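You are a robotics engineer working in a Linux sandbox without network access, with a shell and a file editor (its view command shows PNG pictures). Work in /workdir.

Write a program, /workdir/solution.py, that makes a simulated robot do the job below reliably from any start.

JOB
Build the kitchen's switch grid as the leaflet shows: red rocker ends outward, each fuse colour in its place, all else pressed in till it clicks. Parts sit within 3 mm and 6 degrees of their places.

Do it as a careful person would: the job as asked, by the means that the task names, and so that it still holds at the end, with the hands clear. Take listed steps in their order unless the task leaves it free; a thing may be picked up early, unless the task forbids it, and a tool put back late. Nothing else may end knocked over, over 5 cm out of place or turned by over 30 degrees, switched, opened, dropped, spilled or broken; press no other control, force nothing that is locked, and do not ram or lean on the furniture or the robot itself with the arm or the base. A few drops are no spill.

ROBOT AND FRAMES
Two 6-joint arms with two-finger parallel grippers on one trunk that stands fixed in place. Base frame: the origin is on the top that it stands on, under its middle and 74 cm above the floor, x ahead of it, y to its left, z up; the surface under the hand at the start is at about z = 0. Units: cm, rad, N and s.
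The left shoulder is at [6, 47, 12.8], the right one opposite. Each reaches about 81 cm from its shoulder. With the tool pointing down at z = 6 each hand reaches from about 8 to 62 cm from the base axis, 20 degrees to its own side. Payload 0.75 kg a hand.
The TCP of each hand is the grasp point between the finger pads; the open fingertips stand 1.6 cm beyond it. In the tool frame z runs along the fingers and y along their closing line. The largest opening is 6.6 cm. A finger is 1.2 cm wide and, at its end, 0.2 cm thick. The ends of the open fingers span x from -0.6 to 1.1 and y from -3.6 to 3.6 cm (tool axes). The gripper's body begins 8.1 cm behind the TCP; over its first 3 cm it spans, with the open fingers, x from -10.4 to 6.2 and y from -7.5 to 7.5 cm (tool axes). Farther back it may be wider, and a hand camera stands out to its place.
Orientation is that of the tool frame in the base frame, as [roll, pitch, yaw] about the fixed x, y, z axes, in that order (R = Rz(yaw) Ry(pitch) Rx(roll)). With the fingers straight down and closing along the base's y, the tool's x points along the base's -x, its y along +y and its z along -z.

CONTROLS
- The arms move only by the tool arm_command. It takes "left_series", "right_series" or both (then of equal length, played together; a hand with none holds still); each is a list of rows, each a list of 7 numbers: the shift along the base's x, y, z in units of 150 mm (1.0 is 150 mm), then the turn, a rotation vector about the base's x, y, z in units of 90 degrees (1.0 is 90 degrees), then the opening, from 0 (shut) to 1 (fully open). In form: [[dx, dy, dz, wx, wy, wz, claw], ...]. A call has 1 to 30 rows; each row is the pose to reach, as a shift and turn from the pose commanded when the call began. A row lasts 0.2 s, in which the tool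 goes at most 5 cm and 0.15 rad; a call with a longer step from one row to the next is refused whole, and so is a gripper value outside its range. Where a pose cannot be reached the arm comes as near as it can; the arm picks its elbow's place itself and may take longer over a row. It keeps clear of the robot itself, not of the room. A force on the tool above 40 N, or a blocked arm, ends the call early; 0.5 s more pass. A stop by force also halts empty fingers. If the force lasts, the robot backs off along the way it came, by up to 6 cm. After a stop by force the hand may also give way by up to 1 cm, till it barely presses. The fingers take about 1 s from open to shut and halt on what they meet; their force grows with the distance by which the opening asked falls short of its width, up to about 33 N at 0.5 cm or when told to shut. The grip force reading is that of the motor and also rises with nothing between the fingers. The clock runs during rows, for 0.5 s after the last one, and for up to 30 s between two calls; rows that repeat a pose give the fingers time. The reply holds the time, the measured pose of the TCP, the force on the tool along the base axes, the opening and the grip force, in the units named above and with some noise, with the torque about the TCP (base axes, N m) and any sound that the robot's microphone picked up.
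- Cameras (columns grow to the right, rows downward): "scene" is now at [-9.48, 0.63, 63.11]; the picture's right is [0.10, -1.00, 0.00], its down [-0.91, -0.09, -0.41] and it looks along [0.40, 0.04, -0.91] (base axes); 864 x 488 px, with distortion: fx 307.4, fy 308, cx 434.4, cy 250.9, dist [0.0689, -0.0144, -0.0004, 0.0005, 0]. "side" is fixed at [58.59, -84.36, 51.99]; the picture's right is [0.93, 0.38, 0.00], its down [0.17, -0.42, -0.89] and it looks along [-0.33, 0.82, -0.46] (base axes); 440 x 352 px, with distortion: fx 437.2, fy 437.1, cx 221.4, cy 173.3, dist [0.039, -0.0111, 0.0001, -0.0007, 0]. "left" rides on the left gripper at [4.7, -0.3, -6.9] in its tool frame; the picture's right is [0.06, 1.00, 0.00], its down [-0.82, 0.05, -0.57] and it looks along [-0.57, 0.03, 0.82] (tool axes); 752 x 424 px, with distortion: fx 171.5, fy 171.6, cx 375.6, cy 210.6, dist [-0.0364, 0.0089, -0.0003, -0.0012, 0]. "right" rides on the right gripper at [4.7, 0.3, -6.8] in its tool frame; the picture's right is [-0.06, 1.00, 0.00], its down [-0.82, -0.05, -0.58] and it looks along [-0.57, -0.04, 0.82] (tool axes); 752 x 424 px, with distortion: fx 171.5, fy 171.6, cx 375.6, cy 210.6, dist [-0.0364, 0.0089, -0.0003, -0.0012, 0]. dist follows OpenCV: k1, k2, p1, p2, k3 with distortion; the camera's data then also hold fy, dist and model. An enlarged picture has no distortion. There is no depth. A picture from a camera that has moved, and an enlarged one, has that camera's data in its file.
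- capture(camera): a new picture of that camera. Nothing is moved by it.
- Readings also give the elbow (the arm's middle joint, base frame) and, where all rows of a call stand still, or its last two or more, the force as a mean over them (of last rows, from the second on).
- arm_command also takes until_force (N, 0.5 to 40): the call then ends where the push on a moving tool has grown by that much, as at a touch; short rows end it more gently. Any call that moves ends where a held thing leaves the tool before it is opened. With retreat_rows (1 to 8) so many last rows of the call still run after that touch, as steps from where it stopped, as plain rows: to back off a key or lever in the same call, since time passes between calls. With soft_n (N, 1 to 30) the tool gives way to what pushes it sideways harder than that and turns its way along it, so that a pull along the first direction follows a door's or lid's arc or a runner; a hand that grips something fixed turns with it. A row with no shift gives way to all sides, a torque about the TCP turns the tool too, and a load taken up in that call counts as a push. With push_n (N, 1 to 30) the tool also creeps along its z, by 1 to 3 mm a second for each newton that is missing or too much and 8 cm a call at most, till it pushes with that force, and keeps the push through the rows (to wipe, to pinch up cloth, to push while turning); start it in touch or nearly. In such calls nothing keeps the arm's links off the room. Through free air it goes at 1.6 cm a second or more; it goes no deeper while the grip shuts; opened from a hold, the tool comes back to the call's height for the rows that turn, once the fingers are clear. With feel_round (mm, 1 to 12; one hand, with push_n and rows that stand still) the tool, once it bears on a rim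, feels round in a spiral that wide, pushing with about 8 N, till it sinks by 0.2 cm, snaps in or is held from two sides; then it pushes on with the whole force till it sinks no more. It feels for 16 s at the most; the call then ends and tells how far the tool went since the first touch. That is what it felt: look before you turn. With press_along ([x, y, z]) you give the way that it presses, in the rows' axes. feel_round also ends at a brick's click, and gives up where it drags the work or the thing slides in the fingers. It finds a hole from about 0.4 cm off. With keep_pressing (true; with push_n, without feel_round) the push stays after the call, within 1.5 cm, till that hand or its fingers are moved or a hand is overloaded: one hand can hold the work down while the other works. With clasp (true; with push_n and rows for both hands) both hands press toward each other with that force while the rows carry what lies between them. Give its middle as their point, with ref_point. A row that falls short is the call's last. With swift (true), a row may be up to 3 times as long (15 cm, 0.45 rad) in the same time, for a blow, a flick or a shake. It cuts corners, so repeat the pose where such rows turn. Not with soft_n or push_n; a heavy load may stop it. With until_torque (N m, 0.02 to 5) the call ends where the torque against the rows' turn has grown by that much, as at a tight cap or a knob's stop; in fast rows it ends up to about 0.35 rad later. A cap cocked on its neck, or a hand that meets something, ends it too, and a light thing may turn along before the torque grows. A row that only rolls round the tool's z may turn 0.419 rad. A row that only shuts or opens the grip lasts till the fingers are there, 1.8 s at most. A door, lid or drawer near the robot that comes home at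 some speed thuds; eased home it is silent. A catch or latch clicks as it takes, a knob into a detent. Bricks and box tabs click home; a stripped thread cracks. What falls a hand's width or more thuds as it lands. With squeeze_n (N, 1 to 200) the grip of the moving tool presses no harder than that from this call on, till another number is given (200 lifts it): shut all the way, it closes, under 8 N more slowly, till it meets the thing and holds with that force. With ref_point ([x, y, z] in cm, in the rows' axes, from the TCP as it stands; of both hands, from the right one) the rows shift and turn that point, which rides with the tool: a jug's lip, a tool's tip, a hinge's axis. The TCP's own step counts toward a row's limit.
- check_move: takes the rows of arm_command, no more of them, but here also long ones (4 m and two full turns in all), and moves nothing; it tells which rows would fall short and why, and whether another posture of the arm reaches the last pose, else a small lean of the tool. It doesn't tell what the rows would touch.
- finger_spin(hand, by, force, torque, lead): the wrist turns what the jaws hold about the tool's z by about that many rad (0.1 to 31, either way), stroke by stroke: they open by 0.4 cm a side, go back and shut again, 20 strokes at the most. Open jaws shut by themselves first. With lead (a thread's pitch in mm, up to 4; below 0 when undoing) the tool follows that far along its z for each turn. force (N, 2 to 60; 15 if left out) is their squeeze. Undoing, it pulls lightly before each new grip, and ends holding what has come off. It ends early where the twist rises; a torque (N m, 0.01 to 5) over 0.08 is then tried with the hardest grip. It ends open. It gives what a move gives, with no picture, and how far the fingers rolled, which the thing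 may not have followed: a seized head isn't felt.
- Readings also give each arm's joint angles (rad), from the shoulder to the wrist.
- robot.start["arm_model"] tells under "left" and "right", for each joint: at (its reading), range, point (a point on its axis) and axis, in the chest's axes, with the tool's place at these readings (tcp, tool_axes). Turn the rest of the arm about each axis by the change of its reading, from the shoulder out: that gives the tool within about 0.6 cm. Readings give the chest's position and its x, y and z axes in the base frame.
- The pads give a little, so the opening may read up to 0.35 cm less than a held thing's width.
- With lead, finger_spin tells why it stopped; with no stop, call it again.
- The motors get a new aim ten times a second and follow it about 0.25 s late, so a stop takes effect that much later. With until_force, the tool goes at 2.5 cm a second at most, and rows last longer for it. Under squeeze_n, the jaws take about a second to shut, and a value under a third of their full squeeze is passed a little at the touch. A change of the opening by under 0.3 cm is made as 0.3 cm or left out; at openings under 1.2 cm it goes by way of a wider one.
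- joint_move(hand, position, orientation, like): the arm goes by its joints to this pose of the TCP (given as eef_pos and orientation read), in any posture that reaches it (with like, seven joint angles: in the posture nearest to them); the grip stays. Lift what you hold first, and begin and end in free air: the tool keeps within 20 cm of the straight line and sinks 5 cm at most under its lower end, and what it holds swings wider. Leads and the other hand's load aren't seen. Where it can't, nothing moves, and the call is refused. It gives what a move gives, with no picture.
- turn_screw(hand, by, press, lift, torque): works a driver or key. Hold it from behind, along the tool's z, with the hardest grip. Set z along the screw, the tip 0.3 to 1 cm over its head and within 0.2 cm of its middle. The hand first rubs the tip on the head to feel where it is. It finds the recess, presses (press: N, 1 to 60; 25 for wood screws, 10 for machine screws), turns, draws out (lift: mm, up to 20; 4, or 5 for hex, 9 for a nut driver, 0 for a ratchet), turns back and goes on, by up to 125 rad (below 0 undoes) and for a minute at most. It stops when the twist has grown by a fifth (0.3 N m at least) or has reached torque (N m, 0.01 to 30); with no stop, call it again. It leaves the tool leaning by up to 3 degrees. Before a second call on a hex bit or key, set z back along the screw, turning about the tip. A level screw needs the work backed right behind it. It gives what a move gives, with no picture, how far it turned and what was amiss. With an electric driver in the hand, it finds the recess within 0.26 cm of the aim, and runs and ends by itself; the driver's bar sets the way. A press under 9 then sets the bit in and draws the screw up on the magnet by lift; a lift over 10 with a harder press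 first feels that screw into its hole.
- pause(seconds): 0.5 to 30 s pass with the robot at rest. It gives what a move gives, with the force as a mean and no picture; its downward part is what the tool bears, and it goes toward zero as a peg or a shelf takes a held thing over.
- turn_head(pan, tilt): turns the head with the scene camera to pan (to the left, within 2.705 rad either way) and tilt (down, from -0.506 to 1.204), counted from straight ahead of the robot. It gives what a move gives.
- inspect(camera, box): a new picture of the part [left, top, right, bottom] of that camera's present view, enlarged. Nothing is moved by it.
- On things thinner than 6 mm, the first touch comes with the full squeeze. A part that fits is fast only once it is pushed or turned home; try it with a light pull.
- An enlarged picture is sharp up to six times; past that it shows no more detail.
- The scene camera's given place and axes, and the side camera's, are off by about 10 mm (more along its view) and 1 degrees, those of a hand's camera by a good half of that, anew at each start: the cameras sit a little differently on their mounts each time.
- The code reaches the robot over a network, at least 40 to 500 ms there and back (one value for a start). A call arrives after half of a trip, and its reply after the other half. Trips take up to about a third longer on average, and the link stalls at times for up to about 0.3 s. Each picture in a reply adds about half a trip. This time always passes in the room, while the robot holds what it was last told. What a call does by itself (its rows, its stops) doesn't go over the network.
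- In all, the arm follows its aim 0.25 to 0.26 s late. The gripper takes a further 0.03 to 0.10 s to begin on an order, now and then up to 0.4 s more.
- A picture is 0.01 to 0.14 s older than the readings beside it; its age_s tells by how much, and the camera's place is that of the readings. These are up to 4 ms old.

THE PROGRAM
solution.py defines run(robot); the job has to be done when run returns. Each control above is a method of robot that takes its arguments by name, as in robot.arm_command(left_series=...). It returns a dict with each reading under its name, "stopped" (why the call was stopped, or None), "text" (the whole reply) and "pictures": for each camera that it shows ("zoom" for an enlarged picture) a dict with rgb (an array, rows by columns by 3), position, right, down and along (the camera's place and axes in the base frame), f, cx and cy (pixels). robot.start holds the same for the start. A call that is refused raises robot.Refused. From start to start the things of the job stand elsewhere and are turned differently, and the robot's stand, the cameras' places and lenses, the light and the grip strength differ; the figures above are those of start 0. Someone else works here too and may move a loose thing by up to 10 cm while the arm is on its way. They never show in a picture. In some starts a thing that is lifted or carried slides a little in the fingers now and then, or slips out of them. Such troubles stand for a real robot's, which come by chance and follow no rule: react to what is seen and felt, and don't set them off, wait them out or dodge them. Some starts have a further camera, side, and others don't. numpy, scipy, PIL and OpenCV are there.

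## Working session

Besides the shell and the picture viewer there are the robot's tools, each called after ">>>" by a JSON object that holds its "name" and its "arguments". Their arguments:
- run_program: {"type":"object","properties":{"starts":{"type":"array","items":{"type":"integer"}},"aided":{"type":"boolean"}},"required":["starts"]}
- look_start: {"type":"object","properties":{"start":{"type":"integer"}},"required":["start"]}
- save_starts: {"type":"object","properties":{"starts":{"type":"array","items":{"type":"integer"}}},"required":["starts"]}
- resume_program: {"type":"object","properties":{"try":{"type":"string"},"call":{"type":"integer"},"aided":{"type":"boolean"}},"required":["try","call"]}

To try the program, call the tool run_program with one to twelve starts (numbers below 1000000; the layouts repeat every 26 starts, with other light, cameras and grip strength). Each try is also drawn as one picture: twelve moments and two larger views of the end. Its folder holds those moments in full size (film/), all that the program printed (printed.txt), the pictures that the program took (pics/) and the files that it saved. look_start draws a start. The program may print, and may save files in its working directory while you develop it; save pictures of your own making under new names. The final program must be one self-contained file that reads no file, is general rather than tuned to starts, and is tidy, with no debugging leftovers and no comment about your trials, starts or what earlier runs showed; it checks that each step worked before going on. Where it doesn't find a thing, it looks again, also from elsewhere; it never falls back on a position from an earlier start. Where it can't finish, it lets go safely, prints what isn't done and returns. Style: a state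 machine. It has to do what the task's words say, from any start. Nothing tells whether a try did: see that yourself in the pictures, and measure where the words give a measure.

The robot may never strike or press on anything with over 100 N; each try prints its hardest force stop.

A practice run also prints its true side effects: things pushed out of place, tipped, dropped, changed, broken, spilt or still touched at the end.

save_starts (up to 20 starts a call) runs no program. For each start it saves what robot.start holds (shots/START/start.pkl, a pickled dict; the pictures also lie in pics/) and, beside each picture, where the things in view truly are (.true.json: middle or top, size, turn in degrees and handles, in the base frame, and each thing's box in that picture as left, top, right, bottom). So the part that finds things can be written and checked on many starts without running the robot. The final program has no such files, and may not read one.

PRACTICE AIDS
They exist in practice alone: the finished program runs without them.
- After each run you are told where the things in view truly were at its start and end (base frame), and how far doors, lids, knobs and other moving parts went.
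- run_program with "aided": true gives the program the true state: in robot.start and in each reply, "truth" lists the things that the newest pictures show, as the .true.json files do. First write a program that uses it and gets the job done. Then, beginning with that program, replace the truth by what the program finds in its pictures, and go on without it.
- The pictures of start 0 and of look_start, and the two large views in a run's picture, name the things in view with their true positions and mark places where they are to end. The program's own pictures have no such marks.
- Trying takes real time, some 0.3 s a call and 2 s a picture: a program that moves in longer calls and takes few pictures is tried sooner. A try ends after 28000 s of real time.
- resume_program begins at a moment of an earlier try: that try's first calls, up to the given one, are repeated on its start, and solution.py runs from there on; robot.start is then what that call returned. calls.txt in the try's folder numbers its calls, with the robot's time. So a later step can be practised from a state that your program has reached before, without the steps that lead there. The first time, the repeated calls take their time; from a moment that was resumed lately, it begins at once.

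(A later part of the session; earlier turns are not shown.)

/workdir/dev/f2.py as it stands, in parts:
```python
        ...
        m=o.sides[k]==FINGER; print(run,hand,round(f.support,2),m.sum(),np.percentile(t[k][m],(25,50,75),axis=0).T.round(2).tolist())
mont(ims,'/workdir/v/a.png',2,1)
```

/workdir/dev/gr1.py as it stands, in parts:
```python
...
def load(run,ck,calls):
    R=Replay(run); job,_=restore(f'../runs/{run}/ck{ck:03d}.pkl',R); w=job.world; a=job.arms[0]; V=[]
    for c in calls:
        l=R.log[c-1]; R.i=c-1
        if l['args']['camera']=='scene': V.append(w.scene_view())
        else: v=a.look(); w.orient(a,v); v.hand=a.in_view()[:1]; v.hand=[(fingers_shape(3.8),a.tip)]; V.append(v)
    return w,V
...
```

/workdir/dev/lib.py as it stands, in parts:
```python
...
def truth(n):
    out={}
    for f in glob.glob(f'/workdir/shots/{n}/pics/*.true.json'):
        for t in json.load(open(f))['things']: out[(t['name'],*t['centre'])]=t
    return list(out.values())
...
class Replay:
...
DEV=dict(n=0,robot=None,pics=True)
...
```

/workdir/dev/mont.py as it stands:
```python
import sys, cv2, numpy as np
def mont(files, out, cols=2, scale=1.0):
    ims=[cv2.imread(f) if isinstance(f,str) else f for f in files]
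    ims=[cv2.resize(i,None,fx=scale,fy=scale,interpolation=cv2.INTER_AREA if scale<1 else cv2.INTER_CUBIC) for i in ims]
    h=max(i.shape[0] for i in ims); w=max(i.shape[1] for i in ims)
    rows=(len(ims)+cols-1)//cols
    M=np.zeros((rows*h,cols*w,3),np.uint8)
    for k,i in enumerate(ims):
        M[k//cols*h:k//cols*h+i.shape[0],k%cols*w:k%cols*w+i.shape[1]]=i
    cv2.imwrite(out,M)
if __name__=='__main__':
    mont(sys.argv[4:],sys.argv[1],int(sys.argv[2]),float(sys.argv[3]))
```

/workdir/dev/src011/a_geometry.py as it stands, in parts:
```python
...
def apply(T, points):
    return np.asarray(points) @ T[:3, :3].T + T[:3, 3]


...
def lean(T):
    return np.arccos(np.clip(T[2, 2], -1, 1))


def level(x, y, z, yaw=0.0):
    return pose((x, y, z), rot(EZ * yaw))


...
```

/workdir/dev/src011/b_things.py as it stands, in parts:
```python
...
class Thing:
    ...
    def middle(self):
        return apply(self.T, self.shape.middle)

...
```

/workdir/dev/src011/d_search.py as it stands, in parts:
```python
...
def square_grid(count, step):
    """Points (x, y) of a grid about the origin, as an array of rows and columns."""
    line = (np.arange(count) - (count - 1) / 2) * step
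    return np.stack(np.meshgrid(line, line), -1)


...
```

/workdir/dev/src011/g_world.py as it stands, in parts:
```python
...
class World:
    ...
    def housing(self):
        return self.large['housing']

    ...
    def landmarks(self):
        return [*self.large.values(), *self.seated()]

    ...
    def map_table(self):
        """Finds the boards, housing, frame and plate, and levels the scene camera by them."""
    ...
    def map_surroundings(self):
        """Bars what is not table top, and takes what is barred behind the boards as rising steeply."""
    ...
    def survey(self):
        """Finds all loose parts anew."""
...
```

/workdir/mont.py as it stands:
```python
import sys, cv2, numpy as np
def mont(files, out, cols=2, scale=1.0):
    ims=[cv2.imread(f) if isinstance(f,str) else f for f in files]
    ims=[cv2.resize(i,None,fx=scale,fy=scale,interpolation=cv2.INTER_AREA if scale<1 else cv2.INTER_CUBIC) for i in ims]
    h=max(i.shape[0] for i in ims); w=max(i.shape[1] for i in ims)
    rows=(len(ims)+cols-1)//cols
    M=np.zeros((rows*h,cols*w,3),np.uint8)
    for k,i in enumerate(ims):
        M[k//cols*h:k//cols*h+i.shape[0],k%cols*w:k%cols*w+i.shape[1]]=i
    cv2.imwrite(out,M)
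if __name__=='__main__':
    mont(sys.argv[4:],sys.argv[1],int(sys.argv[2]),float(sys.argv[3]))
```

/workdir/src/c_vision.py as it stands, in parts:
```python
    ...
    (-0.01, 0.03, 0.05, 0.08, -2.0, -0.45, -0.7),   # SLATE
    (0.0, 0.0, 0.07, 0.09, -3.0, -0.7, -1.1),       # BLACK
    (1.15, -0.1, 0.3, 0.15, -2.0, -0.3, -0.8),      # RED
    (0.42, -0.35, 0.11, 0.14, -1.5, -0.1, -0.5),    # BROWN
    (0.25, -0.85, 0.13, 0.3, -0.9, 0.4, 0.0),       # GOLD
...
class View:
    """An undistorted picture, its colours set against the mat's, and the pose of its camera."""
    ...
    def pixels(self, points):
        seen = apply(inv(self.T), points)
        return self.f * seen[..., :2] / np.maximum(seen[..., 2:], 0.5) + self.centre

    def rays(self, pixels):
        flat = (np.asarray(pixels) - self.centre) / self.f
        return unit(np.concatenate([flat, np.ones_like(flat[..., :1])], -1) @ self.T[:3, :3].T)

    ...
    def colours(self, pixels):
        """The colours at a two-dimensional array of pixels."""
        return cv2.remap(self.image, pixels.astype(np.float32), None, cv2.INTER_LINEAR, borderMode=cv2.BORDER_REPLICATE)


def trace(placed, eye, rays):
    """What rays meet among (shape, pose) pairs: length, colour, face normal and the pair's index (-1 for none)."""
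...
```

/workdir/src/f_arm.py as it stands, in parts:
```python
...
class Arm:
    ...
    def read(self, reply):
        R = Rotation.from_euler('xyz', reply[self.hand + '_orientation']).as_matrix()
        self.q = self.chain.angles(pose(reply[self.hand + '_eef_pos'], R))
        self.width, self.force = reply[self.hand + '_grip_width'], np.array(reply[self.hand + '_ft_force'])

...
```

```bash
cd /workdir/dev && cat > t2.py <<'E'
from lib import *
d=pickle.load(open('/workdir/runs/012_start28/log.pkl','rb'))
print([ (l['name'],l['args'].get('box')) for l in d['log']])
for t in d['start']['truth']: print(t)
print([len(l['reply'].get('truth',[])) for l in d['log']])
E
OMP_NUM_THREADS=1 python t2.py; ls /workdir/runs/012_start28 /workdir/runs/012_start28/pics | head -60
```

```text
[('arm_command', None), ('arm_command', None), ('turn_head', None), ('inspect', [219, 129, 649, 372]), ('inspect', [222, 169, 442, 294]), ('inspect', [326, 194, 546, 318]), ('inspect', [434, 167, 654, 291]), ('inspect', [90, 56, 777, 444]), ('inspect', [495, 255, 698, 369]), ('inspect', [332, 255, 536, 370]), ('inspect', [171, 255, 374, 370]), ('inspect', [468, 164, 672, 279]), ('inspect', [332, 164, 536, 279]), ('inspect', [197, 164, 400, 279])]
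{'name': 'switch housing', 'centre': [26.0, -1.0, 3.4], 'size': [18.0, 18.0, 6.7], 'yaw': 63.0, 'tilt': 0, 'foot_top_z': [0.0, 6.7]}
{'name': 'fuse carrier', 'centre': [23.3, -16.1, 3.0], 'size': [1.4, 2.0, 3.6], 'yaw': 37.0, 'tilt': 0, 'foot_top_z': [1.2, 4.8]}
{'name': 'fuse carrier', 'centre': [15.6, -26.4, 0.6], 'size': [1.4, 2.0, 3.6], 'yaw': 26.0, 'tilt': 86, 'foot_top_z': [-0.2, 1.5]}
{'name': 'fuse carrier', 'centre': [21.1, -37.8, 3.0], 'size': [1.4, 2.0, 3.6], 'yaw': -53.0, 'tilt': 0, 'foot_top_z': [1.2, 4.8]}
{'name': 'fuse carrier', 'centre': [26.1, -33.7, 3.0], 'size': [1.4, 2.0, 3.6], 'yaw': -160.0, 'tilt': 0, 'foot_top_z': [1.2, 4.8]}
{'name': 'cable grommet', 'centre': [37.7, 35.5, 2.0], 'size': [2.6, 2.6, 1.5], 'yaw': -151.0, 'tilt': 0, 'foot_top_z': [1.2, 2.7]}
{'name': 'cable grommet', 'centre': [28.8, 27.3, 2.0], 'size': [2.6, 2.6, 1.5], 'yaw': 106.0, 'tilt': 0, 'foot_top_z': [1.2, 2.7]}
{'name': 'grid frame', 'centre': [40.5, 24.5, 2.5], 'size': [13.9, 13.9, 0.8], 'yaw': -90.0, 'tilt': 0, 'foot_top_z': [2.1, 2.9]}
{'name': 'switch module', 'centre': [21.6, 15.2, 2.4], 'size': [2.5, 4.6, 3.9], 'yaw': 58.0, 'tilt': 86, 'foot_top_z': [1.0, 3.8]}
{'name': 'fuse holder', 'centre': [35.3, -40.2, 2.0], 'size': [2.5, 4.6, 3.6], 'yaw': -99.0, 'tilt': 84, 'foot_top_z': [-0.2, 4.2]}
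{'name': 'switch module', 'centre': [41.6, 11.3, 1.6], 'size': [2.5, 4.6, 3.9], 'yaw': -94.0, 'tilt': 119, 'foot_top_z': [-0.4, 3.7]}
{'name': 'fuse holder', 'centre': [29.4, -24.8, 3.0], 'size': [2.5, 4.6, 3.6], 'yaw': -90.0, 'tilt': 0, 'foot_top_z': [1.2, 4.8]}
{'name': 'switch module', 'centre': [19.9, 34.7, 2.0], 'size': [2.5, 4.6, 3.9], 'yaw': 173.0, 'tilt': 108, 'foot_top_z': [-0.4, 4.4]}
{'name': 'fuse holder', 'centre': [34.4, -16.5, 2.4], 'size': [2.5, 4.6, 3.6], 'yaw': 90.0, 'tilt': 80, 'foot_top_z': [0.8, 4.0]}
{'name': 'switch module', 'centre': [28.0, 37.5, 2.0], 'size': [2.5, 4.6, 3.9], 'yaw': 100.0, 'tilt': 95, 'foot_top_z': [-0.1, 4.0]}
{'name': 'fuse holder', 'centre': [28.7, -42.0, 1.8], 'size': [2.5, 4.6, 3.6], 'yaw': -107.0, 'tilt': 0, 'foot_top_z': [0.0, 3.6]}
[16, 16, 16, 16, 16, 16, 16, 16, 16, 16, 16, 16, 16, 16]
/workdir/runs/012_start28:
calls.txt
ck014.pkl
film
film.png
log.pkl
pics
printed.txt
solution.py

/workdir/runs/012_start28/pics:
000_left.json
000_left.png
000_right.json
000_right.png
000_scene.json
000_scene.png
000_side.json
000_side.png
004_zoom.json
004_zoom.png
006_zoom.json
006_zoom.png
007_zoom.json
007_zoom.png
008_zoom.json
008_zoom.png
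009_zoom.json
009_zoom.png
010_zoom.json
010_zoom.png
011_zoom.json
011_zoom.png
013_zoom.json
013_zoom.png
014_zoom.json
014_zoom.png
015_zoom.json
015_zoom.png
016_zoom.json
016_zoom.png
```

```bash
cd /workdir/dev && mkdir -p cache && cat > s5.py <<'E'
# builds cache of mapped worlds + tile pictures + truth
from lib import *
import io,contextlib
DEV['pics']=False; cv2.setNumThreads(1)
for run in sys.argv[1:]:
    R=Replay(run); job=Job(R); R.i=3; w=job.world; n=int(run.split('start')[1])
    with contextlib.redirect_stdout(io.StringIO()): w.map_table(); w.map_surroundings()
    pics=[R.inspect()['pictures']['zoom'] for _ in range(6)]
    tr=R.start.get('truth')
    if tr is None: tr=truth(n%26)
    for h in [job,w,*job.arms]: h.robot=None
    w.barred=w.barred.astype(np.uint8); w.backdrop=w.backdrop.astype(np.float16)
    pickle.dump(dict(job=job,pics=pics,truth=tr,n=n),open(f'cache/{n%26:02d}.pkl','wb'))
    print(run,n%26,flush=True)
E
export OMP_NUM_THREADS=1; cd /workdir/runs; A=$(ls -d 012_*) ; B="$(ls -d 013_*) 011_start0 011_start1 011_start9 011_start11"; cd ../dev; (python s5.py $A > /tmp/a.log 2>&1 &) ; time python s5.py $B; sleep 5; cat /tmp/a.log; ls -la cache | head -40
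```

```text
013_start42 16
013_start43 17
013_start44 18
013_start45 19
013_start46 20
013_start47 21
013_start48 22
013_start49 23
013_start50 24
013_start51 25
011_start0 0
011_start1 1
011_start9 9
011_start11 11
012_start28 2
012_start29 3
012_start30 4
012_start31 5
012_start32 6
012_start33 7
012_start34 8
012_start36 10
012_start38 12
012_start39 13
012_start40 14
012_start41 15
total 352152
drwxr-xr-x 2 agent agent     4096 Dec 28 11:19 .
drwxr-xr-x 5 agent agent     4096 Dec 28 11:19 ..
-rw-r--r-- 1 agent agent 13865860 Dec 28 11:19 00.pkl
-rw-r--r-- 1 agent agent 13865880 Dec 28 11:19 01.pkl
-rw-r--r-- 1 agent agent 13865579 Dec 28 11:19 02.pkl
-rw-r--r-- 1 agent agent 13865579 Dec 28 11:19 03.pkl
-rw-r--r-- 1 agent agent 13865579 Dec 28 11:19 04.pkl
-rw-r--r-- 1 agent agent 13865579 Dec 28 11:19 05.pkl
-rw-r--r-- 1 agent agent 13865579 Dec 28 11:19 06.pkl
-rw-r--r-- 1 agent agent 13865579 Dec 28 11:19 07.pkl
-rw-r--r-- 1 agent agent 13865579 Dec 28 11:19 08.pkl
-rw-r--r-- 1 agent agent 13865851 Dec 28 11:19 09.pkl
-rw-r--r-- 1 agent agent 13865579 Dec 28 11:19 10.pkl
-rw-r--r-- 1 agent agent 13865893 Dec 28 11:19 11.pkl
-rw-r--r-- 1 agent agent 13865579 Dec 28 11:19 12.pkl
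-rw-r--r-- 1 agent agent 13865579 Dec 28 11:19 13.pkl
-rw-r--r-- 1 agent agent 13865579 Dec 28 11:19 14.pkl
-rw-r--r-- 1 agent agent 13865579 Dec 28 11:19 15.pkl
-rw-r--r-- 1 agent agent 13865579 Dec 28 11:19 16.pkl
-rw-r--r-- 1 agent agent 13865579 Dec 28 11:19 17.pkl
-rw-r--r-- 1 agent agent 13865579 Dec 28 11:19 18.pkl
-rw-r--r-- 1 agent agent 13865579 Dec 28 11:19 19.pkl
-rw-r--r-- 1 agent agent 13865579 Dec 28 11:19 20.pkl
-rw-r--r-- 1 agent agent 13865579 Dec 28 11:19 21.pkl
-rw-r--r-- 1 agent agent 13865579 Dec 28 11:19 22.pkl
-rw-r--r-- 1 agent agent 13865579 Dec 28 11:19 23.pkl
-rw-r--r-- 1 agent agent 13865579 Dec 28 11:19 24.pkl
-rw-r--r-- 1 agent agent 13865579 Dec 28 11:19 25.pkl
real	0m29.017s
user	0m28.409s
sys	0m0.391s
```

```bash
cd /workdir/dev && cat >> lib.py <<'E'
NAME={'switch module':'switch','fuse holder':'holder','cable grommet':'grommet','fuse carrier':'fuse'}
class Pics:
    def __init__(s,pics): s.pics=list(pics)
    def inspect(s,**k): return {'pictures':{'zoom':s.pics.pop(0)}}
def cached(n):
    d=pickle.load(open(f'/workdir/dev/cache/{n:02d}.pkl','rb')); w=d['job'].world; w.barred=w.barred.astype(np.float32); w.backdrop=w.backdrop.astype(np.float32)
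    w.robot=Pics(d['pics']); tr=d['truth']; sh=w.housing.middle-[t['centre'] for t in tr if 'housing' in t['name']][0]; sh[2]=0
    order=iter(['brown','red','brown','black']); out=[]
    for t in tr:
        if t['name'] in NAME:
            k=NAME[t['name']]; out.append(dict(t,kind=k if k!='fuse' else next(order)+' fuse',c=t['centre']+sh))
    return d['job'],[View(p,w.camera,w.cast) for p in d['pics']],out
E
cat > s6.py <<'E'
from lib import *
rows=[]
for n in range(int(sys.argv[1]),int(sys.argv[2])):
    job,vs,tr=cached(n); row=[]
    for t in tr:
        if sys.argv[3] in t['kind']:
            v=min(vs,key=lambda v:np.abs((v.pixels(t['c'])-v.size/2)/v.size).max()); p=v.pixels(t['c'])
            im=cv2.resize(cv2.getRectSubPix(v.rgb[:,:,::-1].copy(),(96,96),tuple(p.tolist())),None,fx=2,fy=2,interpolation=cv2.INTER_CUBIC)
            cv2.putText(im,'%d %s t%d z%.1f'%(n,t['kind'][:3],t['tilt'],t['c'][2]),(2,12),0,0.45,(255,255,0),1); row.append(im)
    rows+=row
while len(rows)%8: rows.append(rows[0]*0)
cv2.imwrite('/workdir/v/a.png',np.vstack([np.hstack(rows[i:i+8]) for i in range(0,len(rows),8)]))
E
OMP_NUM_THREADS=1 python s6.py 2 14 fuse
```

```text
(no output)
```

View /workdir/v/a.png

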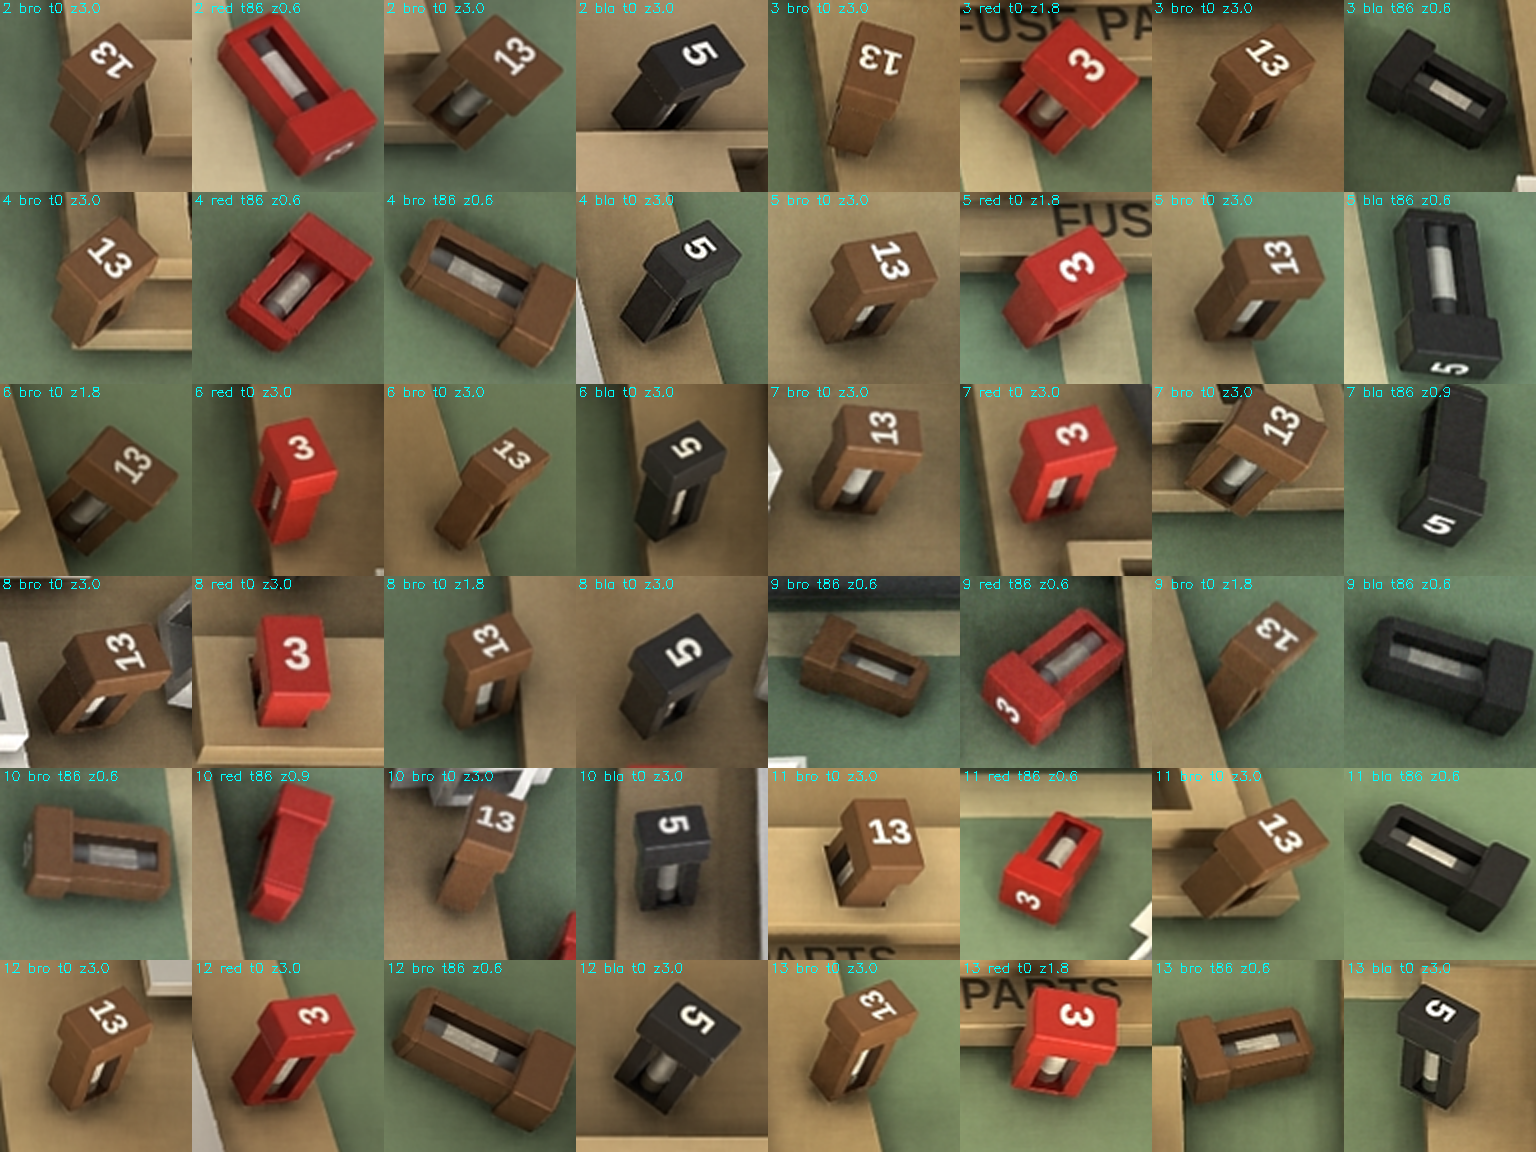

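```bash
cd /workdir/dev && cat > s7.py <<'E'
from lib import *
from collections import Counter
C={}
tones={}
for n in range(26):
    job,vs,tr=cached(n)
    for t in tr:
        k=t['kind'].split()[-1]; C.setdefault(k,Counter())[(t['tilt'],round(t['c'][2],1))]+=1
        if k=='fuse' and t['tilt']==0:
            v=min(vs,key=lambda v:np.abs((v.pixels(t['c'])-v.size/2)/v.size).max())
            T=level(*(t['c']+(0,0,0.9)),np.radians(t['yaw'])); sh=SHAPES[t['kind']]
            f=Fit(v,[(sh,T)],T,job.world.landmarks(),(8,5,3,2),(0.4,0.4,0.01,0.003,0.003,0.1)); T=f.T
            px=v.pixels(apply(T,sh.middle))+square_grid(70,1).reshape(-1,2); ln,col,nor,idx=trace([(sh,T)],v.T[:3,3],v.rays(px))
            m=cv2.erode((col==FUSES[t['kind']]).reshape(70,70).astype(np.uint8),np.ones((5,5))).ravel()>0
            to=v.tones(v.colours(px[None])[0]); top=m&(nor[:,2]>0.9)&(to[:,0]<0); side=m&(nor[:,2]<0.5)
            if t['kind']!='red fuse': print(n,t['kind'],'sup %.2f'%f.support,'top',np.median(to[top],0).round(2),'side',np.median(to[side],0).round(2),np.std(to[side],0).round(2))
for k,c in C.items(): print(k,sorted(c.items()))
E
OMP_NUM_THREADS=1 python s7.py | sed 's/np.float64//g'
```

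```text
0 brown fuse sup 0.04 top [-0.15  0.14 -0.22] side [-0.2   0.15 -0.26] [0.22 0.08 0.05]
1 black fuse sup 0.48 top [-0.95  0.    0.  ] side [-0.79 -0.04 -0.04] [0.15 0.02 0.02]
2 brown fuse sup 0.42 top [-0.55  0.33 -0.33] side [-0.74  0.25 -0.34] [0.23 0.03 0.03]
2 brown fuse sup 0.47 top [-0.64  0.32 -0.31] side [-0.83  0.3  -0.39] [0.1  0.02 0.03]
2 black fuse sup 0.37 top [-1.06  0.02  0.01] side [-1.27  0.1  -0.15] [0.43 0.03 0.06]
3 brown fuse sup 0.71 top [-0.53  0.32 -0.32] side [-0.65  0.32 -0.39] [0.1  0.02 0.02]
3 brown fuse sup 0.59 top [-0.53  0.33 -0.32] side [-0.83  0.33 -0.4 ] [0.25 0.03 0.05]
4 brown fuse sup 0.42 top [-0.47  0.31 -0.28] side [-0.52  0.26 -0.34] [0.18 0.03 0.03]
4 black fuse sup 0.55 top [-0.76  0.    0.01] side [-1.11  0.05 -0.06] [0.26 0.04 0.04]
5 brown fuse sup 0.60 top [-0.53  0.32 -0.31] side [-0.79  0.3  -0.34] [0.26 0.03 0.05]
5 brown fuse sup 0.53 top [-0.56  0.31 -0.3 ] side [-0.88  0.3  -0.34] [0.27 0.04 0.05]
6 brown fuse sup 0.36 top [-0.66  0.28 -0.26] side [-0.87  0.33 -0.44] [0.24 0.05 0.07]
6 brown fuse sup 0.56 top [-0.43  0.28 -0.25] side [-0.77  0.35 -0.42] [0.18 0.03 0.06]
6 black fuse sup 0.43 top [-0.81  0.01  0.  ] side [-1.03  0.01 -0.1 ] [0.28 0.05 0.07]
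7 brown fuse sup 0.48 top [-0.44  0.29 -0.26] side [-0.57  0.31 -0.33] [0.31 0.06 0.06]
7 brown fuse sup 0.12 top [-0.45  0.31 -0.31] side [-0.57  0.23 -0.32] [0.29 0.14 0.11]
8 brown fuse sup 0.44 top [-0.53  0.31 -0.29] side [-0.96  0.29 -0.32] [0.4  0.04 0.06]
8 brown fuse sup 0.37 top [-0.41  0.32 -0.31] side [-0.61  0.28 -0.34] [0.26 0.06 0.05]
8 black fuse sup 0.34 top [-0.93  0.01  0.01] side [-1.03  0.09 -0.15] [0.28 0.03 0.07]
9 brown fuse sup 0.39 top [-0.45  0.28 -0.25] side [-0.67  0.33 -0.38] [0.2  0.05 0.04]
10 brown fuse sup 0.29 top [-0.45  0.28 -0.23] side [-0.39  0.34 -0.35] [0.11 0.02 0.02]
10 black fuse sup 0.50 top [-0.81  0.01  0.01] side [-0.72  0.03 -0.03] [0.21 0.03 0.05]
11 brown fuse sup 0.50 top [-0.56  0.31 -0.32] side [-0.65  0.28 -0.3 ] [0.39 0.06 0.05]
11 brown fuse sup 0.41 top [-0.6   0.3  -0.31] side [-0.92  0.28 -0.39] [0.18 0.03 0.05]
12 brown fuse sup 0.56 top [-0.49  0.32 -0.31] side [-0.59  0.32 -0.37] [0.22 0.02 0.04]
12 black fuse sup 0.39 top [-0.92  0.02  0.  ] side [-1.09  0.07 -0.07] [0.18 0.02 0.05]
13 brown fuse sup 0.52 top [-0.46  0.29 -0.28] side [-0.72  0.31 -0.35] [0.27 0.03 0.05]
13 black fuse sup 0.50 top [-0.93  0.01  0.  ] side [-0.94 -0.01 -0.08] [0.14 0.04 0.03]
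14 brown fuse sup 0.52 top [-0.43  0.28 -0.25] side [-0.49  0.32 -0.35] [0.34 0.02 0.03]
14 black fuse sup 0.37 top [-0.91 -0.    0.01] side [-0.9   0.01 -0.08] [0.19 0.04 0.07]
15 brown fuse sup 0.38 top [-0.4   0.29 -0.29] side [-0.6   0.31 -0.36] [0.14 0.02 0.02]
15 brown fuse sup 0.02 top [-0.06 -0.14 -0.19] side [-0.29  0.03 -0.21] [0.19 0.18 0.06]
15 black fuse sup 0.38 top [-0.82 -0.    0.01] side [-1.05  0.01 -0.1 ] [0.26 0.09 0.07]
17 brown fuse sup 0.51 top [-0.62  0.31 -0.3 ] side [-0.65  0.31 -0.35] [0.42 0.07 0.07]
17 black fuse sup 0.53 top [-0.94  0.01 -0.  ] side [-1.11 -0.03 -0.07] [0.16 0.03 0.05]
18 brown fuse sup 0.60 top [-0.55  0.31 -0.28] side [-0.86  0.31 -0.34] [0.26 0.02 0.04]
18 brown fuse sup 0.56 top [-0.53  0.31 -0.3 ] side [-0.63  0.33 -0.37] [0.23 0.03 0.03]
19 brown fuse sup 0.50 top [-0.55  0.3  -0.29] side [-0.87  0.29 -0.34] [0.35 0.04 0.06]
20 brown fuse sup 0.28 top [-0.47  0.29 -0.27] side [-0.29  0.31 -0.35] [0.07 0.01 0.02]
22 brown fuse sup 0.36 top [-0.55  0.32 -0.31] side [-0.79  0.32 -0.4 ] [0.17 0.03 0.04]
22 brown fuse sup 0.50 top [-0.47  0.3  -0.28] side [-0.7   0.34 -0.39] [0.31 0.03 0.05]
22 black fuse sup 0.37 top [-0.85  0.02  0.01] side [-0.98  0.04 -0.09] [0.2  0.04 0.07]
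23 brown fuse sup 0.57 top [-0.56  0.31 -0.31] side [-0.76  0.28 -0.37] [0.05 0.01 0.02]
23 brown fuse sup 0.54 top [-0.56  0.31 -0.31] side [-0.9   0.31 -0.35] [0.26 0.04 0.06]
23 black fuse sup 0.36 top [-1.   -0.01  0.02] side [-1.03  0.04 -0.11] [0.23 0.08 0.04]
25 brown fuse sup 0.47 top [-0.48  0.3  -0.26] side [-1.04  0.35 -0.39] [0.18 0.02 0.04]
25 brown fuse sup 0.34 top [-0.66  0.28 -0.26] side [-1.1   0.31 -0.4 ] [0.16 0.09 0.09]
fuse [((0, (1.8)), 9), ((0, (3.0)), 51), ((72, (1.3)), 1), ((86, (0.6)), 35), ((86, (0.9)), 8)]
grommet [((0, (2.0)), 38), ((19, (1.0)), 2), ((25, (1.0)), 1), ((62, (1.2)), 2), ((63, (1.2)), 1), ((71, (1.3)), 1), ((90, (1.3)), 3), ((180, (0.8)), 4)]
switch [((0, (2.0)), 2), ((0, (3.2)), 7), ((53, (1.9)), 4), ((57, (1.9)), 1), ((65, (1.7)), 1), ((67, (2.0)), 1), ((68, (1.7)), 1), ((71, (2.0)), 1), ((73, (2.1)), 1), ((74, (2.2)), 1), ((81, (2.0)), 1), ((81, (2.4)), 1), ((83, (2.0)), 1), ((84, (1.9)), 2), ((84, (2.0)), 2), ((85, (2.4)), 1), ((86, (1.2)), 3), ((86, (2.4)), 53), ((89, (2.0)), 1), ((90, (2.3)), 2), ((91, (2.0)), 1), ((92, (2.1)), 1), ((93, (1.9)), 1), ((95, (1.9)), 2), ((95, (2.0)), 1), ((96, (2.0)), 1), ((97, (1.9)), 1), ((100, (2.0)), 1), ((101, (2.1)), 1), ((103, (2.0)), 1), ((108, (1.8)), 1), ((108, (2.0)), 1), ((113, (1.8)), 1), ((115, (1.6)), 1), ((116, (1.6)), 1), ((119, (1.6)), 1)]
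holder [((0, (1.8)), 7), ((0, (3.0)), 35), ((53, (1.8)), 6), ((56, (1.8)), 2), ((57, (1.8)), 1), ((67, (1.6)), 1), ((72, (1.9)), 1), ((77, (2.1)), 1), ((80, (2.4)), 1), ((83, (1.9)), 1), ((83, (2.0)), 1), ((83, (2.4)), 1), ((84, (1.8)), 1), ((84, (1.9)), 1), ((84, (2.0)), 1), ((86, (1.2)), 2), ((86, (2.4)), 23), ((90, (2.3)), 2), ((90, (2.4)), 1), ((93, (2.0)), 1), ((95, (1.9)), 1), ((97, (1.9)), 2), ((100, (2.1)), 1), ((101, (2.0)), 1), ((102, (2.0)), 1), ((109, (1.7)), 1), ((110, (1.7)), 4), ((111, (1.7)), 1), ((112, (1.7)), 1), ((112, (1.8)), 1)]
```

```bash
cd /workdir && python - <<'E'
import re
p='src/c_vision.py'; s=open(p).read()
s=s.replace("(0.0, 0.0, 0.07, 0.09, -3.0, -0.7, -1.1),       # BLACK","(0.02, -0.03, 0.06, 0.085, -3.0, -0.65, -1.0),  # BLACK")
s=s.replace("(0.42, -0.35, 0.11, 0.14, -1.5, -0.1, -0.5),    # BROWN","(0.32, -0.34, 0.05, 0.085, -1.5, -0.2, -0.5),   # BROWN")
open(p,'w').write(s)
E
cd dev && cat > s8.py <<'E'
# survey vs truth on cached layouts
from lib import *
import io,contextlib
DEV['pics']=False; cv2.setNumThreads(1)
ns=[int(a) for a in sys.argv[1:]] or range(26)
tot=dict(ok=0,off=0,missed=0,false=0); Q=[]
for n in ns:
    job,vs,tr=cached(n); w=job.world; t0=time.process_time()
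    with contextlib.redirect_stdout(io.StringIO()): w.survey()
    used=set(); out=[]
    for s in w.loose:
        k=min(range(len(tr)),key=lambda k:np.linalg.norm(tr[k]['c']-s.middle)); t=tr[k]; e=s.middle-t['c']
        d='%-10s q%.2f sup%.2f spill%.2f tilt %3d %s'%(s.kind,s.quality,s.fit.support,s.cover.spill,np.degrees(lean(s.T)),s.middle.round(1))
        if np.linalg.norm(e)>2 or k in used: tot['false']+=1; out.append('FALSE '+d); continue
        used.add(k); Q.append((s.kind,s.quality,s.fit.support,s.cover.spill))
        if np.linalg.norm(e)>0.5 or abs(np.degrees(lean(s.T))-t['tilt'])>8 or t['kind']!=s.kind: tot['off']+=1; out.append('off   '+d+' | %s %d %s'%(t['kind'],t['tilt'],e.round(1)))
        else: tot['ok']+=1
    for k,t in enumerate(tr):
        if k not in used: tot['missed']+=1; out.append('MISS  %s %s tilt %d'%(t['kind'],t['c'].round(1),t['tilt']))
    for o in out: print(n,o)
    pickle.dump(w.loose,open(f'cache/loose{n:02d}.pkl','wb'))
print(tot,'%.1fs'%(time.process_time()-t0))
for k in sorted({q[0] for q in Q}): print(k,np.percentile([q[1:] for q in Q if q[0]==k],(0,10,50,100),axis=0).T.round(2).tolist())
E
cat > s8.sh <<'E'
export OMP_NUM_THREADS=1; cd /workdir/dev
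python s8.py $(seq 0 12) > /tmp/a.log 2>&1 & python s8.py $(seq 13 25) > /tmp/b.log 2>&1; wait; cat /tmp/a.log /tmp/b.log
E
time bash s8.sh
```

```text
0 off   switch     q1.45 sup0.72 spill0.05 tilt  86 [44.9 12.1  1.9] | switch 84 [ 0.4 -0.5  0. ]
0 off   switch     q1.37 sup0.59 spill0.03 tilt  87 [21.5 35.9  2.4] | switch 86 [1.  0.2 0. ]
0 off   switch     q1.31 sup0.53 spill0.03 tilt  87 [25.5 19.1  2.5] | switch 86 [0.5 0.  0.1]
0 off   switch     q1.29 sup0.52 spill0.03 tilt  87 [28.3 35.   2.4] | switch 86 [ 1. -0.  0.]
0 off   holder     q1.34 sup0.55 spill0.04 tilt 112 [ 27.8 -41.6   1.9] | holder 112 [-1.1 -0.   0.1]
0 off   holder     q1.37 sup0.63 spill0.10 tilt   0 [ 27.9 -26.    3.1] | holder 0 [-0.7 -0.1  0.1]
0 off   switch     q0.83 sup0.22 spill0.07 tilt 110 [ 25.2 -30.2   3.5] | holder 86 [-1.4  0.5  1.1]
0 FALSE holder     q0.91 sup0.34 spill0.17 tilt  47 [53.4 45.7  2.2]
0 off   grommet    q1.48 sup0.81 spill0.12 tilt   0 [27.4 25.   2. ] | grommet 0 [ 0.7  0.  -0. ]
0 off   red fuse   q1.25 sup0.52 spill0.11 tilt   0 [ 46.3 -17.8   3. ] | red fuse 0 [-0.5 -0.5  0. ]
0 off   black fuse q1.09 sup0.48 spill0.05 tilt  85 [ 14.8 -29.2   0.7] | black fuse 86 [-0.7  0.2  0.1]
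0 off   grommet    q1.34 sup0.57 spill0.11 tilt  88 [18.6 19.5  1.3] | grommet 90 [0.5 0.2 0. ]
0 off   brown fuse q0.62 sup0.34 spill0.08 tilt   3 [ 41.1 -39.1   3. ] | brown fuse 0 [-1.  -0.4  0. ]
0 MISS  brown fuse [ 23.8 -15.1   0.9] tilt 86
1 FALSE switch     q0.80 sup0.22 spill0.18 tilt  35 [49.7 26.6  2.6]
1 off   brown fuse q0.74 sup0.26 spill0.03 tilt  36 [ 13.7 -26.2   1.9] | brown fuse 86 [-0.6  0.4  1.3]
1 off   black fuse q0.86 sup0.35 spill0.09 tilt  36 [19.5 -5.9  1.9] | black fuse 0 [ 0.3 -0.   0.1]
2 off   holder     q1.06 sup0.35 spill0.05 tilt  10 [ 30.8 -24.1   3.3] | holder 0 [0.1 0.1 0.3]
2 off   black fuse q0.69 sup0.36 spill0.06 tilt  15 [ 27.6 -33.3   3.1] | black fuse 0 [ 0.3 -0.2  0.1]
3 MISS  black fuse [ 37.1 -14.5   0.6] tilt 86
4 FALSE black fuse q1.10 sup0.43 spill0.08 tilt  55 [ 20.4 -48.2   1.7]
4 FALSE black fuse q0.83 sup0.23 spill0.18 tilt  80 [46.6 -9.4  1.2]
5 off   holder     q0.97 sup0.33 spill0.06 tilt  22 [21.5 19.7  3.6] | switch 0 [ 0.1 -0.1  0.4]
5 FALSE black fuse q1.10 sup0.27 spill0.13 tilt  51 [ 18.5 -49.8   1.6]
5 off   brown fuse q0.77 sup0.26 spill0.13 tilt 126 [ 21.  -26.3   3.3] | brown fuse 0 [ 0.  -0.2  0.3]
5 MISS  black fuse [  9.1 -22.5   0.6] tilt 86
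6 FALSE black fuse q1.02 sup0.22 spill0.24 tilt  95 [ 51.  -14.2   1.4]
6 FALSE black fuse q1.03 sup0.26 spill0.17 tilt  75 [ 29.7 -52.    1.3]
6 off   brown fuse q0.94 sup0.35 spill0.09 tilt 115 [ 40.8 -37.    2.9] | brown fuse 0 [-0.8  0.4 -0.1]
6 off   brown fuse q0.72 sup0.37 spill0.07 tilt  36 [ 23.5 -39.5   1.7] | brown fuse 0 [ 0.1 -0.6 -0.1]
6 MISS  black fuse [ 41.6 -15.5   3. ] tilt 0
7 off   switch     q1.38 sup0.63 spill0.01 tilt  87 [28.9 30.6  2.5] | switch 86 [-0.6 -0.1  0.1]
7 off   holder     q1.42 sup0.68 spill0.06 tilt  87 [ 39.1 -37.9   2.4] | holder 86 [0.7 0.1 0. ]
7 off   holder     q1.28 sup0.61 spill0.02 tilt  87 [ 31.7 -31.7   2.4] | holder 86 [ 0.6 -0.   0. ]
7 off   holder     q1.10 sup0.37 spill0.07 tilt  73 [ 31.5 -21.1   3.2] | holder 86 [-0.   0.2  0.8]
7 off   holder     q0.95 sup0.38 spill0.06 tilt  58 [37.4 38.3  2.5] | switch 53 [-1.  -0.2  0.6]
7 FALSE holder     q0.91 sup0.31 spill0.21 tilt  69 [52.9 17.8  2.6]
7 off   black fuse q0.90 sup0.41 spill0.05 tilt  80 [ 17.5 -27.9   1.1] | black fuse 86 [ 0.5 -0.3  0.2]
7 FALSE black fuse q0.90 sup0.26 spill0.23 tilt  61 [ 53.1 -15.1   1.6]
7 off   brown fuse q0.72 sup0.32 spill0.09 tilt   5 [ 23.7 -34.3   3.1] | brown fuse 0 [ 0.5 -0.2  0.1]
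8 off   holder     q1.29 sup0.63 spill0.05 tilt  83 [ 23.3 -35.3   2.5] | holder 83 [-0.5  0.1  0.1]
8 off   holder     q0.99 sup0.47 spill0.06 tilt  53 [33.  40.7  2.3] | switch 53 [ 0.3 -0.2  0.4]
8 FALSE black fuse q0.91 sup0.28 spill0.18 tilt  71 [ 45.7 -12.4   1.4]
8 off   black fuse q0.86 sup0.35 spill0.11 tilt  25 [ 20.2 -17.8   3.1] | black fuse 0 [ 0.2 -0.3  0.1]
8 off   brown fuse q0.67 sup0.29 spill0.09 tilt  42 [ 32.5 -12.3   2.4] | brown fuse 0 [ 0.5 -0.3  0.6]
9 off   switch     q0.82 sup0.26 spill0.04 tilt  12 [37.1 43.7  2.4] | switch 0 [-0.2 -0.2  0.4]
9 FALSE holder     q0.68 sup0.26 spill0.15 tilt  50 [50.2 19.9  2.6]
9 off   black fuse q0.94 sup0.43 spill0.06 tilt  95 [ 23.9 -39.7   0.9] | black fuse 86 [-0.1  0.2  0.3]
9 off   brown fuse q0.85 sup0.48 spill0.01 tilt  94 [46.6 -5.9  0.9] | brown fuse 86 [-0.2 -0.1  0.3]
9 FALSE black fuse q0.95 sup0.33 spill0.06 tilt  62 [ 22.4 -49.6   1.6]
9 FALSE black fuse q0.78 sup0.22 spill0.18 tilt  72 [50.1 -4.5  1.4]
10 off   brown fuse q0.64 sup0.28 spill0.01 tilt  94 [ 18.  -12.1   0.9] | brown fuse 86 [ 0.  -0.   0.3]
10 off   brown fuse q0.80 sup0.32 spill0.07 tilt  51 [ 34.3 -28.3   2.9] | brown fuse 0 [ 0.   0.1 -0.1]
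10 MISS  black fuse [39.3 -8.2  3. ] tilt 0
11 off   black fuse q0.89 sup0.40 spill0.06 tilt  54 [ 28.3 -44.8   1.5] | black fuse 86 [-0.2  0.6  0.9]
11 off   brown fuse q0.75 sup0.34 spill0.11 tilt  42 [ 25.2 -30.9   4.2] | brown fuse 0 [ 0.  -0.2  1.2]
12 FALSE holder     q0.94 sup0.32 spill0.25 tilt  44 [51.8 20.4  2.4]
12 off   holder     q0.95 sup0.31 spill0.09 tilt  24 [29.3 22.7  3.7] | switch 0 [-0.2 -0.1  0.5]
12 off   brown fuse q0.76 sup0.39 spill0.01 tilt  95 [ 15.9 -36.    0.9] | brown fuse 86 [0.  0.3 0.3]
12 FALSE black fuse q1.00 sup0.26 spill0.08 tilt  63 [ 29.9 -52.1   1.6]
{'ok': 137, 'off': 40, 'missed': 5, 'false': 15} 9.5s
black fuse [[0.69, 0.82, 0.9, 1.1], [0.35, 0.35, 0.41, 0.62], [0.05, 0.05, 0.06, 0.11]]
brown fuse [[0.6, 0.64, 0.77, 1.22], [0.23, 0.27, 0.39, 0.76], [0.0, 0.01, 0.07, 0.13]]
grommet [[1.02, 1.12, 1.35, 1.48], [0.4, 0.48, 0.68, 0.81], [0.05, 0.07, 0.1, 0.15]]
holder [[0.95, 1.14, 1.36, 1.5], [0.31, 0.49, 0.63, 0.73], [0.02, 0.03, 0.05, 0.1]]
red fuse [[1.02, 1.09, 1.19, 1.32], [0.33, 0.41, 0.52, 0.7], [0.04, 0.05, 0.07, 0.11]]
switch [[0.82, 1.25, 1.37, 1.54], [0.22, 0.51, 0.64, 0.83], [0.01, 0.02, 0.03, 0.07]]
13 MISS  black fuse [43.2 -3.7  3. ] tilt 0
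14 off   switch     q0.99 sup0.32 spill0.07 tilt  10 [30.1 27.1  3.5] | switch 0 [ 0.1 -0.1  0.3]
14 off   holder     q0.82 sup0.25 spill0.02 tilt   7 [ 29.6 -13.9   3.2] | holder 0 [-0.6  0.1  0.2]
14 off   brown fuse q0.76 sup0.31 spill0.02 tilt  88 [ 25.2 -34.1   1.1] | brown fuse 86 [-0.5  0.2  0.2]
14 off   grommet    q0.68 sup0.30 spill0.16 tilt  98 [ 22.1 -14.    3.2] | black fuse 0 [-0.1 -0.1  0.2]
15 off   switch     q1.53 sup0.78 spill0.06 tilt  87 [28.2 38.5  2.5] | switch 86 [-0.7  0.   0.1]
15 off   switch     q1.39 sup0.67 spill0.04 tilt 102 [17.9 44.2  2.2] | switch 101 [-0.9 -0.3  0.1]
15 off   switch     q1.40 sup0.65 spill0.02 tilt  87 [27.5 29.7  2.4] | switch 86 [-0.5 -0.1  0. ]
15 off   holder     q1.33 sup0.65 spill0.02 tilt  87 [ 29.1 -16.3   2.5] | holder 86 [0.7 0.1 0.1]
15 off   holder     q1.36 sup0.65 spill0.03 tilt  87 [ 27.  -23.    2.5] | holder 86 [ 0.9 -0.1  0.1]
15 off   holder     q1.37 sup0.68 spill0.04 tilt 110 [ 18.6 -24.1   1.7] | holder 110 [ 0.9 -0.2  0. ]
15 off   switch     q0.97 sup0.28 spill0.07 tilt  12 [26.9 44.1  3.6] | switch 0 [-1.  -0.3  0.4]
15 off   grommet    q1.41 sup0.73 spill0.12 tilt   0 [22.1 38.   2. ] | grommet 0 [-0.7 -0.1 -0. ]
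15 off   red fuse   q1.08 sup0.45 spill0.07 tilt   0 [20.4 -8.6  3. ] | red fuse 0 [ 0.5 -0.2  0. ]
15 off   black fuse q0.95 sup0.55 spill0.08 tilt   1 [40.3 -5.4  3. ] | black fuse 0 [0.4 0.3 0. ]
15 off   brown fuse q0.70 sup0.29 spill0.05 tilt 106 [36.9 -5.5  2.7] | brown fuse 0 [ 0.6  0.2 -0.3]
15 FALSE brown fuse q0.83 sup0.47 spill0.06 tilt  55 [ 40.5 -26.8   1.6]
15 MISS  brown fuse [ 38.6 -26.7   3. ] tilt 0
16 off   holder     q1.36 sup0.69 spill0.05 tilt  67 [ 20.5 -21.1   2.7] | holder 67 [-0.7  0.4  1.1]
16 FALSE black fuse q1.06 sup0.24 spill0.15 tilt  32 [ 22.6 -46.9   1.8]
16 MISS  brown fuse [34.5 -4.4  0.6] tilt 86
16 MISS  black fuse [46.1 -6.4  0.9] tilt 86
17 off   switch     q1.15 sup0.40 spill0.02 tilt  79 [25.  25.8  2.7] | switch 86 [-0.4 -0.2  0.3]
17 off   switch     q0.96 sup0.37 spill0.09 tilt  11 [26.6 32.1  3.6] | switch 0 [-0.3 -0.1  0.4]
17 FALSE switch     q0.80 sup0.24 spill0.16 tilt  72 [50.8 32.   2.6]
17 off   brown fuse q1.07 sup0.58 spill0.08 tilt   1 [ 23.5 -34.7   4.2] | brown fuse 0 [-0.4  0.7  1.2]
17 off   black fuse q1.03 sup0.48 spill0.07 tilt  19 [ 36.3 -14.7   1.9] | black fuse 0 [ 0.4 -0.1  0.1]
18 off   switch     q1.51 sup0.76 spill0.04 tilt  96 [34.3 37.4  1.9] | switch 95 [-0.6 -0.   0. ]
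18 off   holder     q1.38 sup0.68 spill0.08 tilt  73 [ 20.2 -34.1   1.9] | holder 72 [ 0.4 -0.3  0. ]
18 off   holder     q1.39 sup0.68 spill0.03 tilt  53 [ 26.8 -40.8   1.8] | holder 53 [ 0.5 -0.1  0. ]
18 FALSE switch     q0.86 sup0.23 spill0.16 tilt  31 [52.4 15.8  2.4]
18 off   black fuse q0.98 sup0.32 spill0.15 tilt  56 [ 20.5 -29.8   1.6] | black fuse 72 [ 0.3 -0.3  0.3]
19 off   holder     q1.12 sup0.35 spill0.06 tilt   9 [ 28.9 -14.7   3.2] | holder 0 [-0.2  0.1  0.2]
19 FALSE switch     q0.69 sup0.21 spill0.17 tilt  47 [50.8 20.   2.8]
19 FALSE black fuse q1.10 sup0.25 spill0.14 tilt  54 [ 24.5 -49.9   1.6]
19 FALSE black fuse q0.64 sup0.40 spill0.15 tilt  11 [53.4 18.2  1.9]
20 FALSE holder     q0.87 sup0.23 spill0.20 tilt  18 [48.  24.2  2.2]
20 off   grommet    q1.08 sup0.40 spill0.12 tilt 124 [17.8 16.9  1.4] | grommet 90 [0.  0.1 0.1]
21 off   switch     q1.09 sup0.42 spill0.04 tilt  77 [25.5 38.4  1.5] | switch 86 [ 0.3 -0.1  0.3]
21 off   black fuse q0.76 sup0.29 spill0.07 tilt 111 [ 26.8 -42.1   1.8] | black fuse 86 [-0.9  0.8  1.2]
21 MISS  brown fuse [ 38.7 -14.3   0.9] tilt 86
21 MISS  brown fuse [ 16.9 -18.3   0.6] tilt 86
22 off   switch     q1.47 sup0.72 spill0.03 tilt  86 [17.6 39.9  2.4] | switch 86 [-0.5 -0.2  0. ]
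22 off   brown fuse q0.96 sup0.37 spill0.06 tilt 126 [ 28.7 -32.8   3.1] | brown fuse 0 [-0.1  0.2  0.1]
22 MISS  black fuse [ 30.8 -12.5   3. ] tilt 0
23 off   holder     q0.89 sup0.36 spill0.08 tilt  31 [33.4 -3.8  2.6] | holder 0 [-0.3 -0.2  0.8]
24 off   holder     q1.23 sup0.46 spill0.05 tilt   9 [ 15.1 -28.4   2.1] | holder 0 [-0.1  0.   0.3]
24 off   brown fuse q0.77 sup0.41 spill0.00 tilt  96 [33.1 -3.6  1. ] | brown fuse 86 [-0.2 -0.1  0.4]
24 off   brown fuse q0.62 sup0.32 spill0.00 tilt  94 [21.5 -2.1  1. ] | brown fuse 86 [-0.2 -0.1  0.4]
25 FALSE switch     q1.02 sup0.27 spill0.20 tilt  46 [50.9 31.3  2.6]
25 FALSE holder     q0.75 sup0.32 spill0.23 tilt  83 [50.4 43.8  2.5]
25 off   grommet    q1.08 sup0.45 spill0.07 tilt 101 [45.1  8.2  1.4] | grommet 62 [-0.4  0.2  0.2]
25 MISS  brown fuse [ 21.4 -43.    3. ] tilt 0
{'ok': 139, 'off': 35, 'missed': 8, 'false': 10} 9.5s
black fuse [[0.7, 0.75, 0.98, 1.09], [0.29, 0.31, 0.45, 0.55], [0.03, 0.06, 0.07, 0.15]]
brown fuse [[0.62, 0.67, 0.82, 1.07], [0.29, 0.31, 0.45, 0.67], [0.0, 0.0, 0.05, 0.11]]
grommet [[0.68, 1.05, 1.34, 1.44], [0.28, 0.4, 0.66, 0.76], [0.06, 0.07, 0.11, 0.17]]
holder [[0.82, 1.23, 1.38, 1.58], [0.25, 0.49, 0.64, 0.83], [0.02, 0.03, 0.04, 0.16]]
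red fuse [[1.05, 1.06, 1.14, 1.38], [0.42, 0.44, 0.48, 0.73], [0.03, 0.04, 0.05, 0.1]]
switch [[0.96, 1.15, 1.36, 1.53], [0.28, 0.43, 0.62, 0.78], [0.02, 0.02, 0.03, 0.09]]
real	1m59.682s
user	3m49.778s
sys	0m0.565s
```

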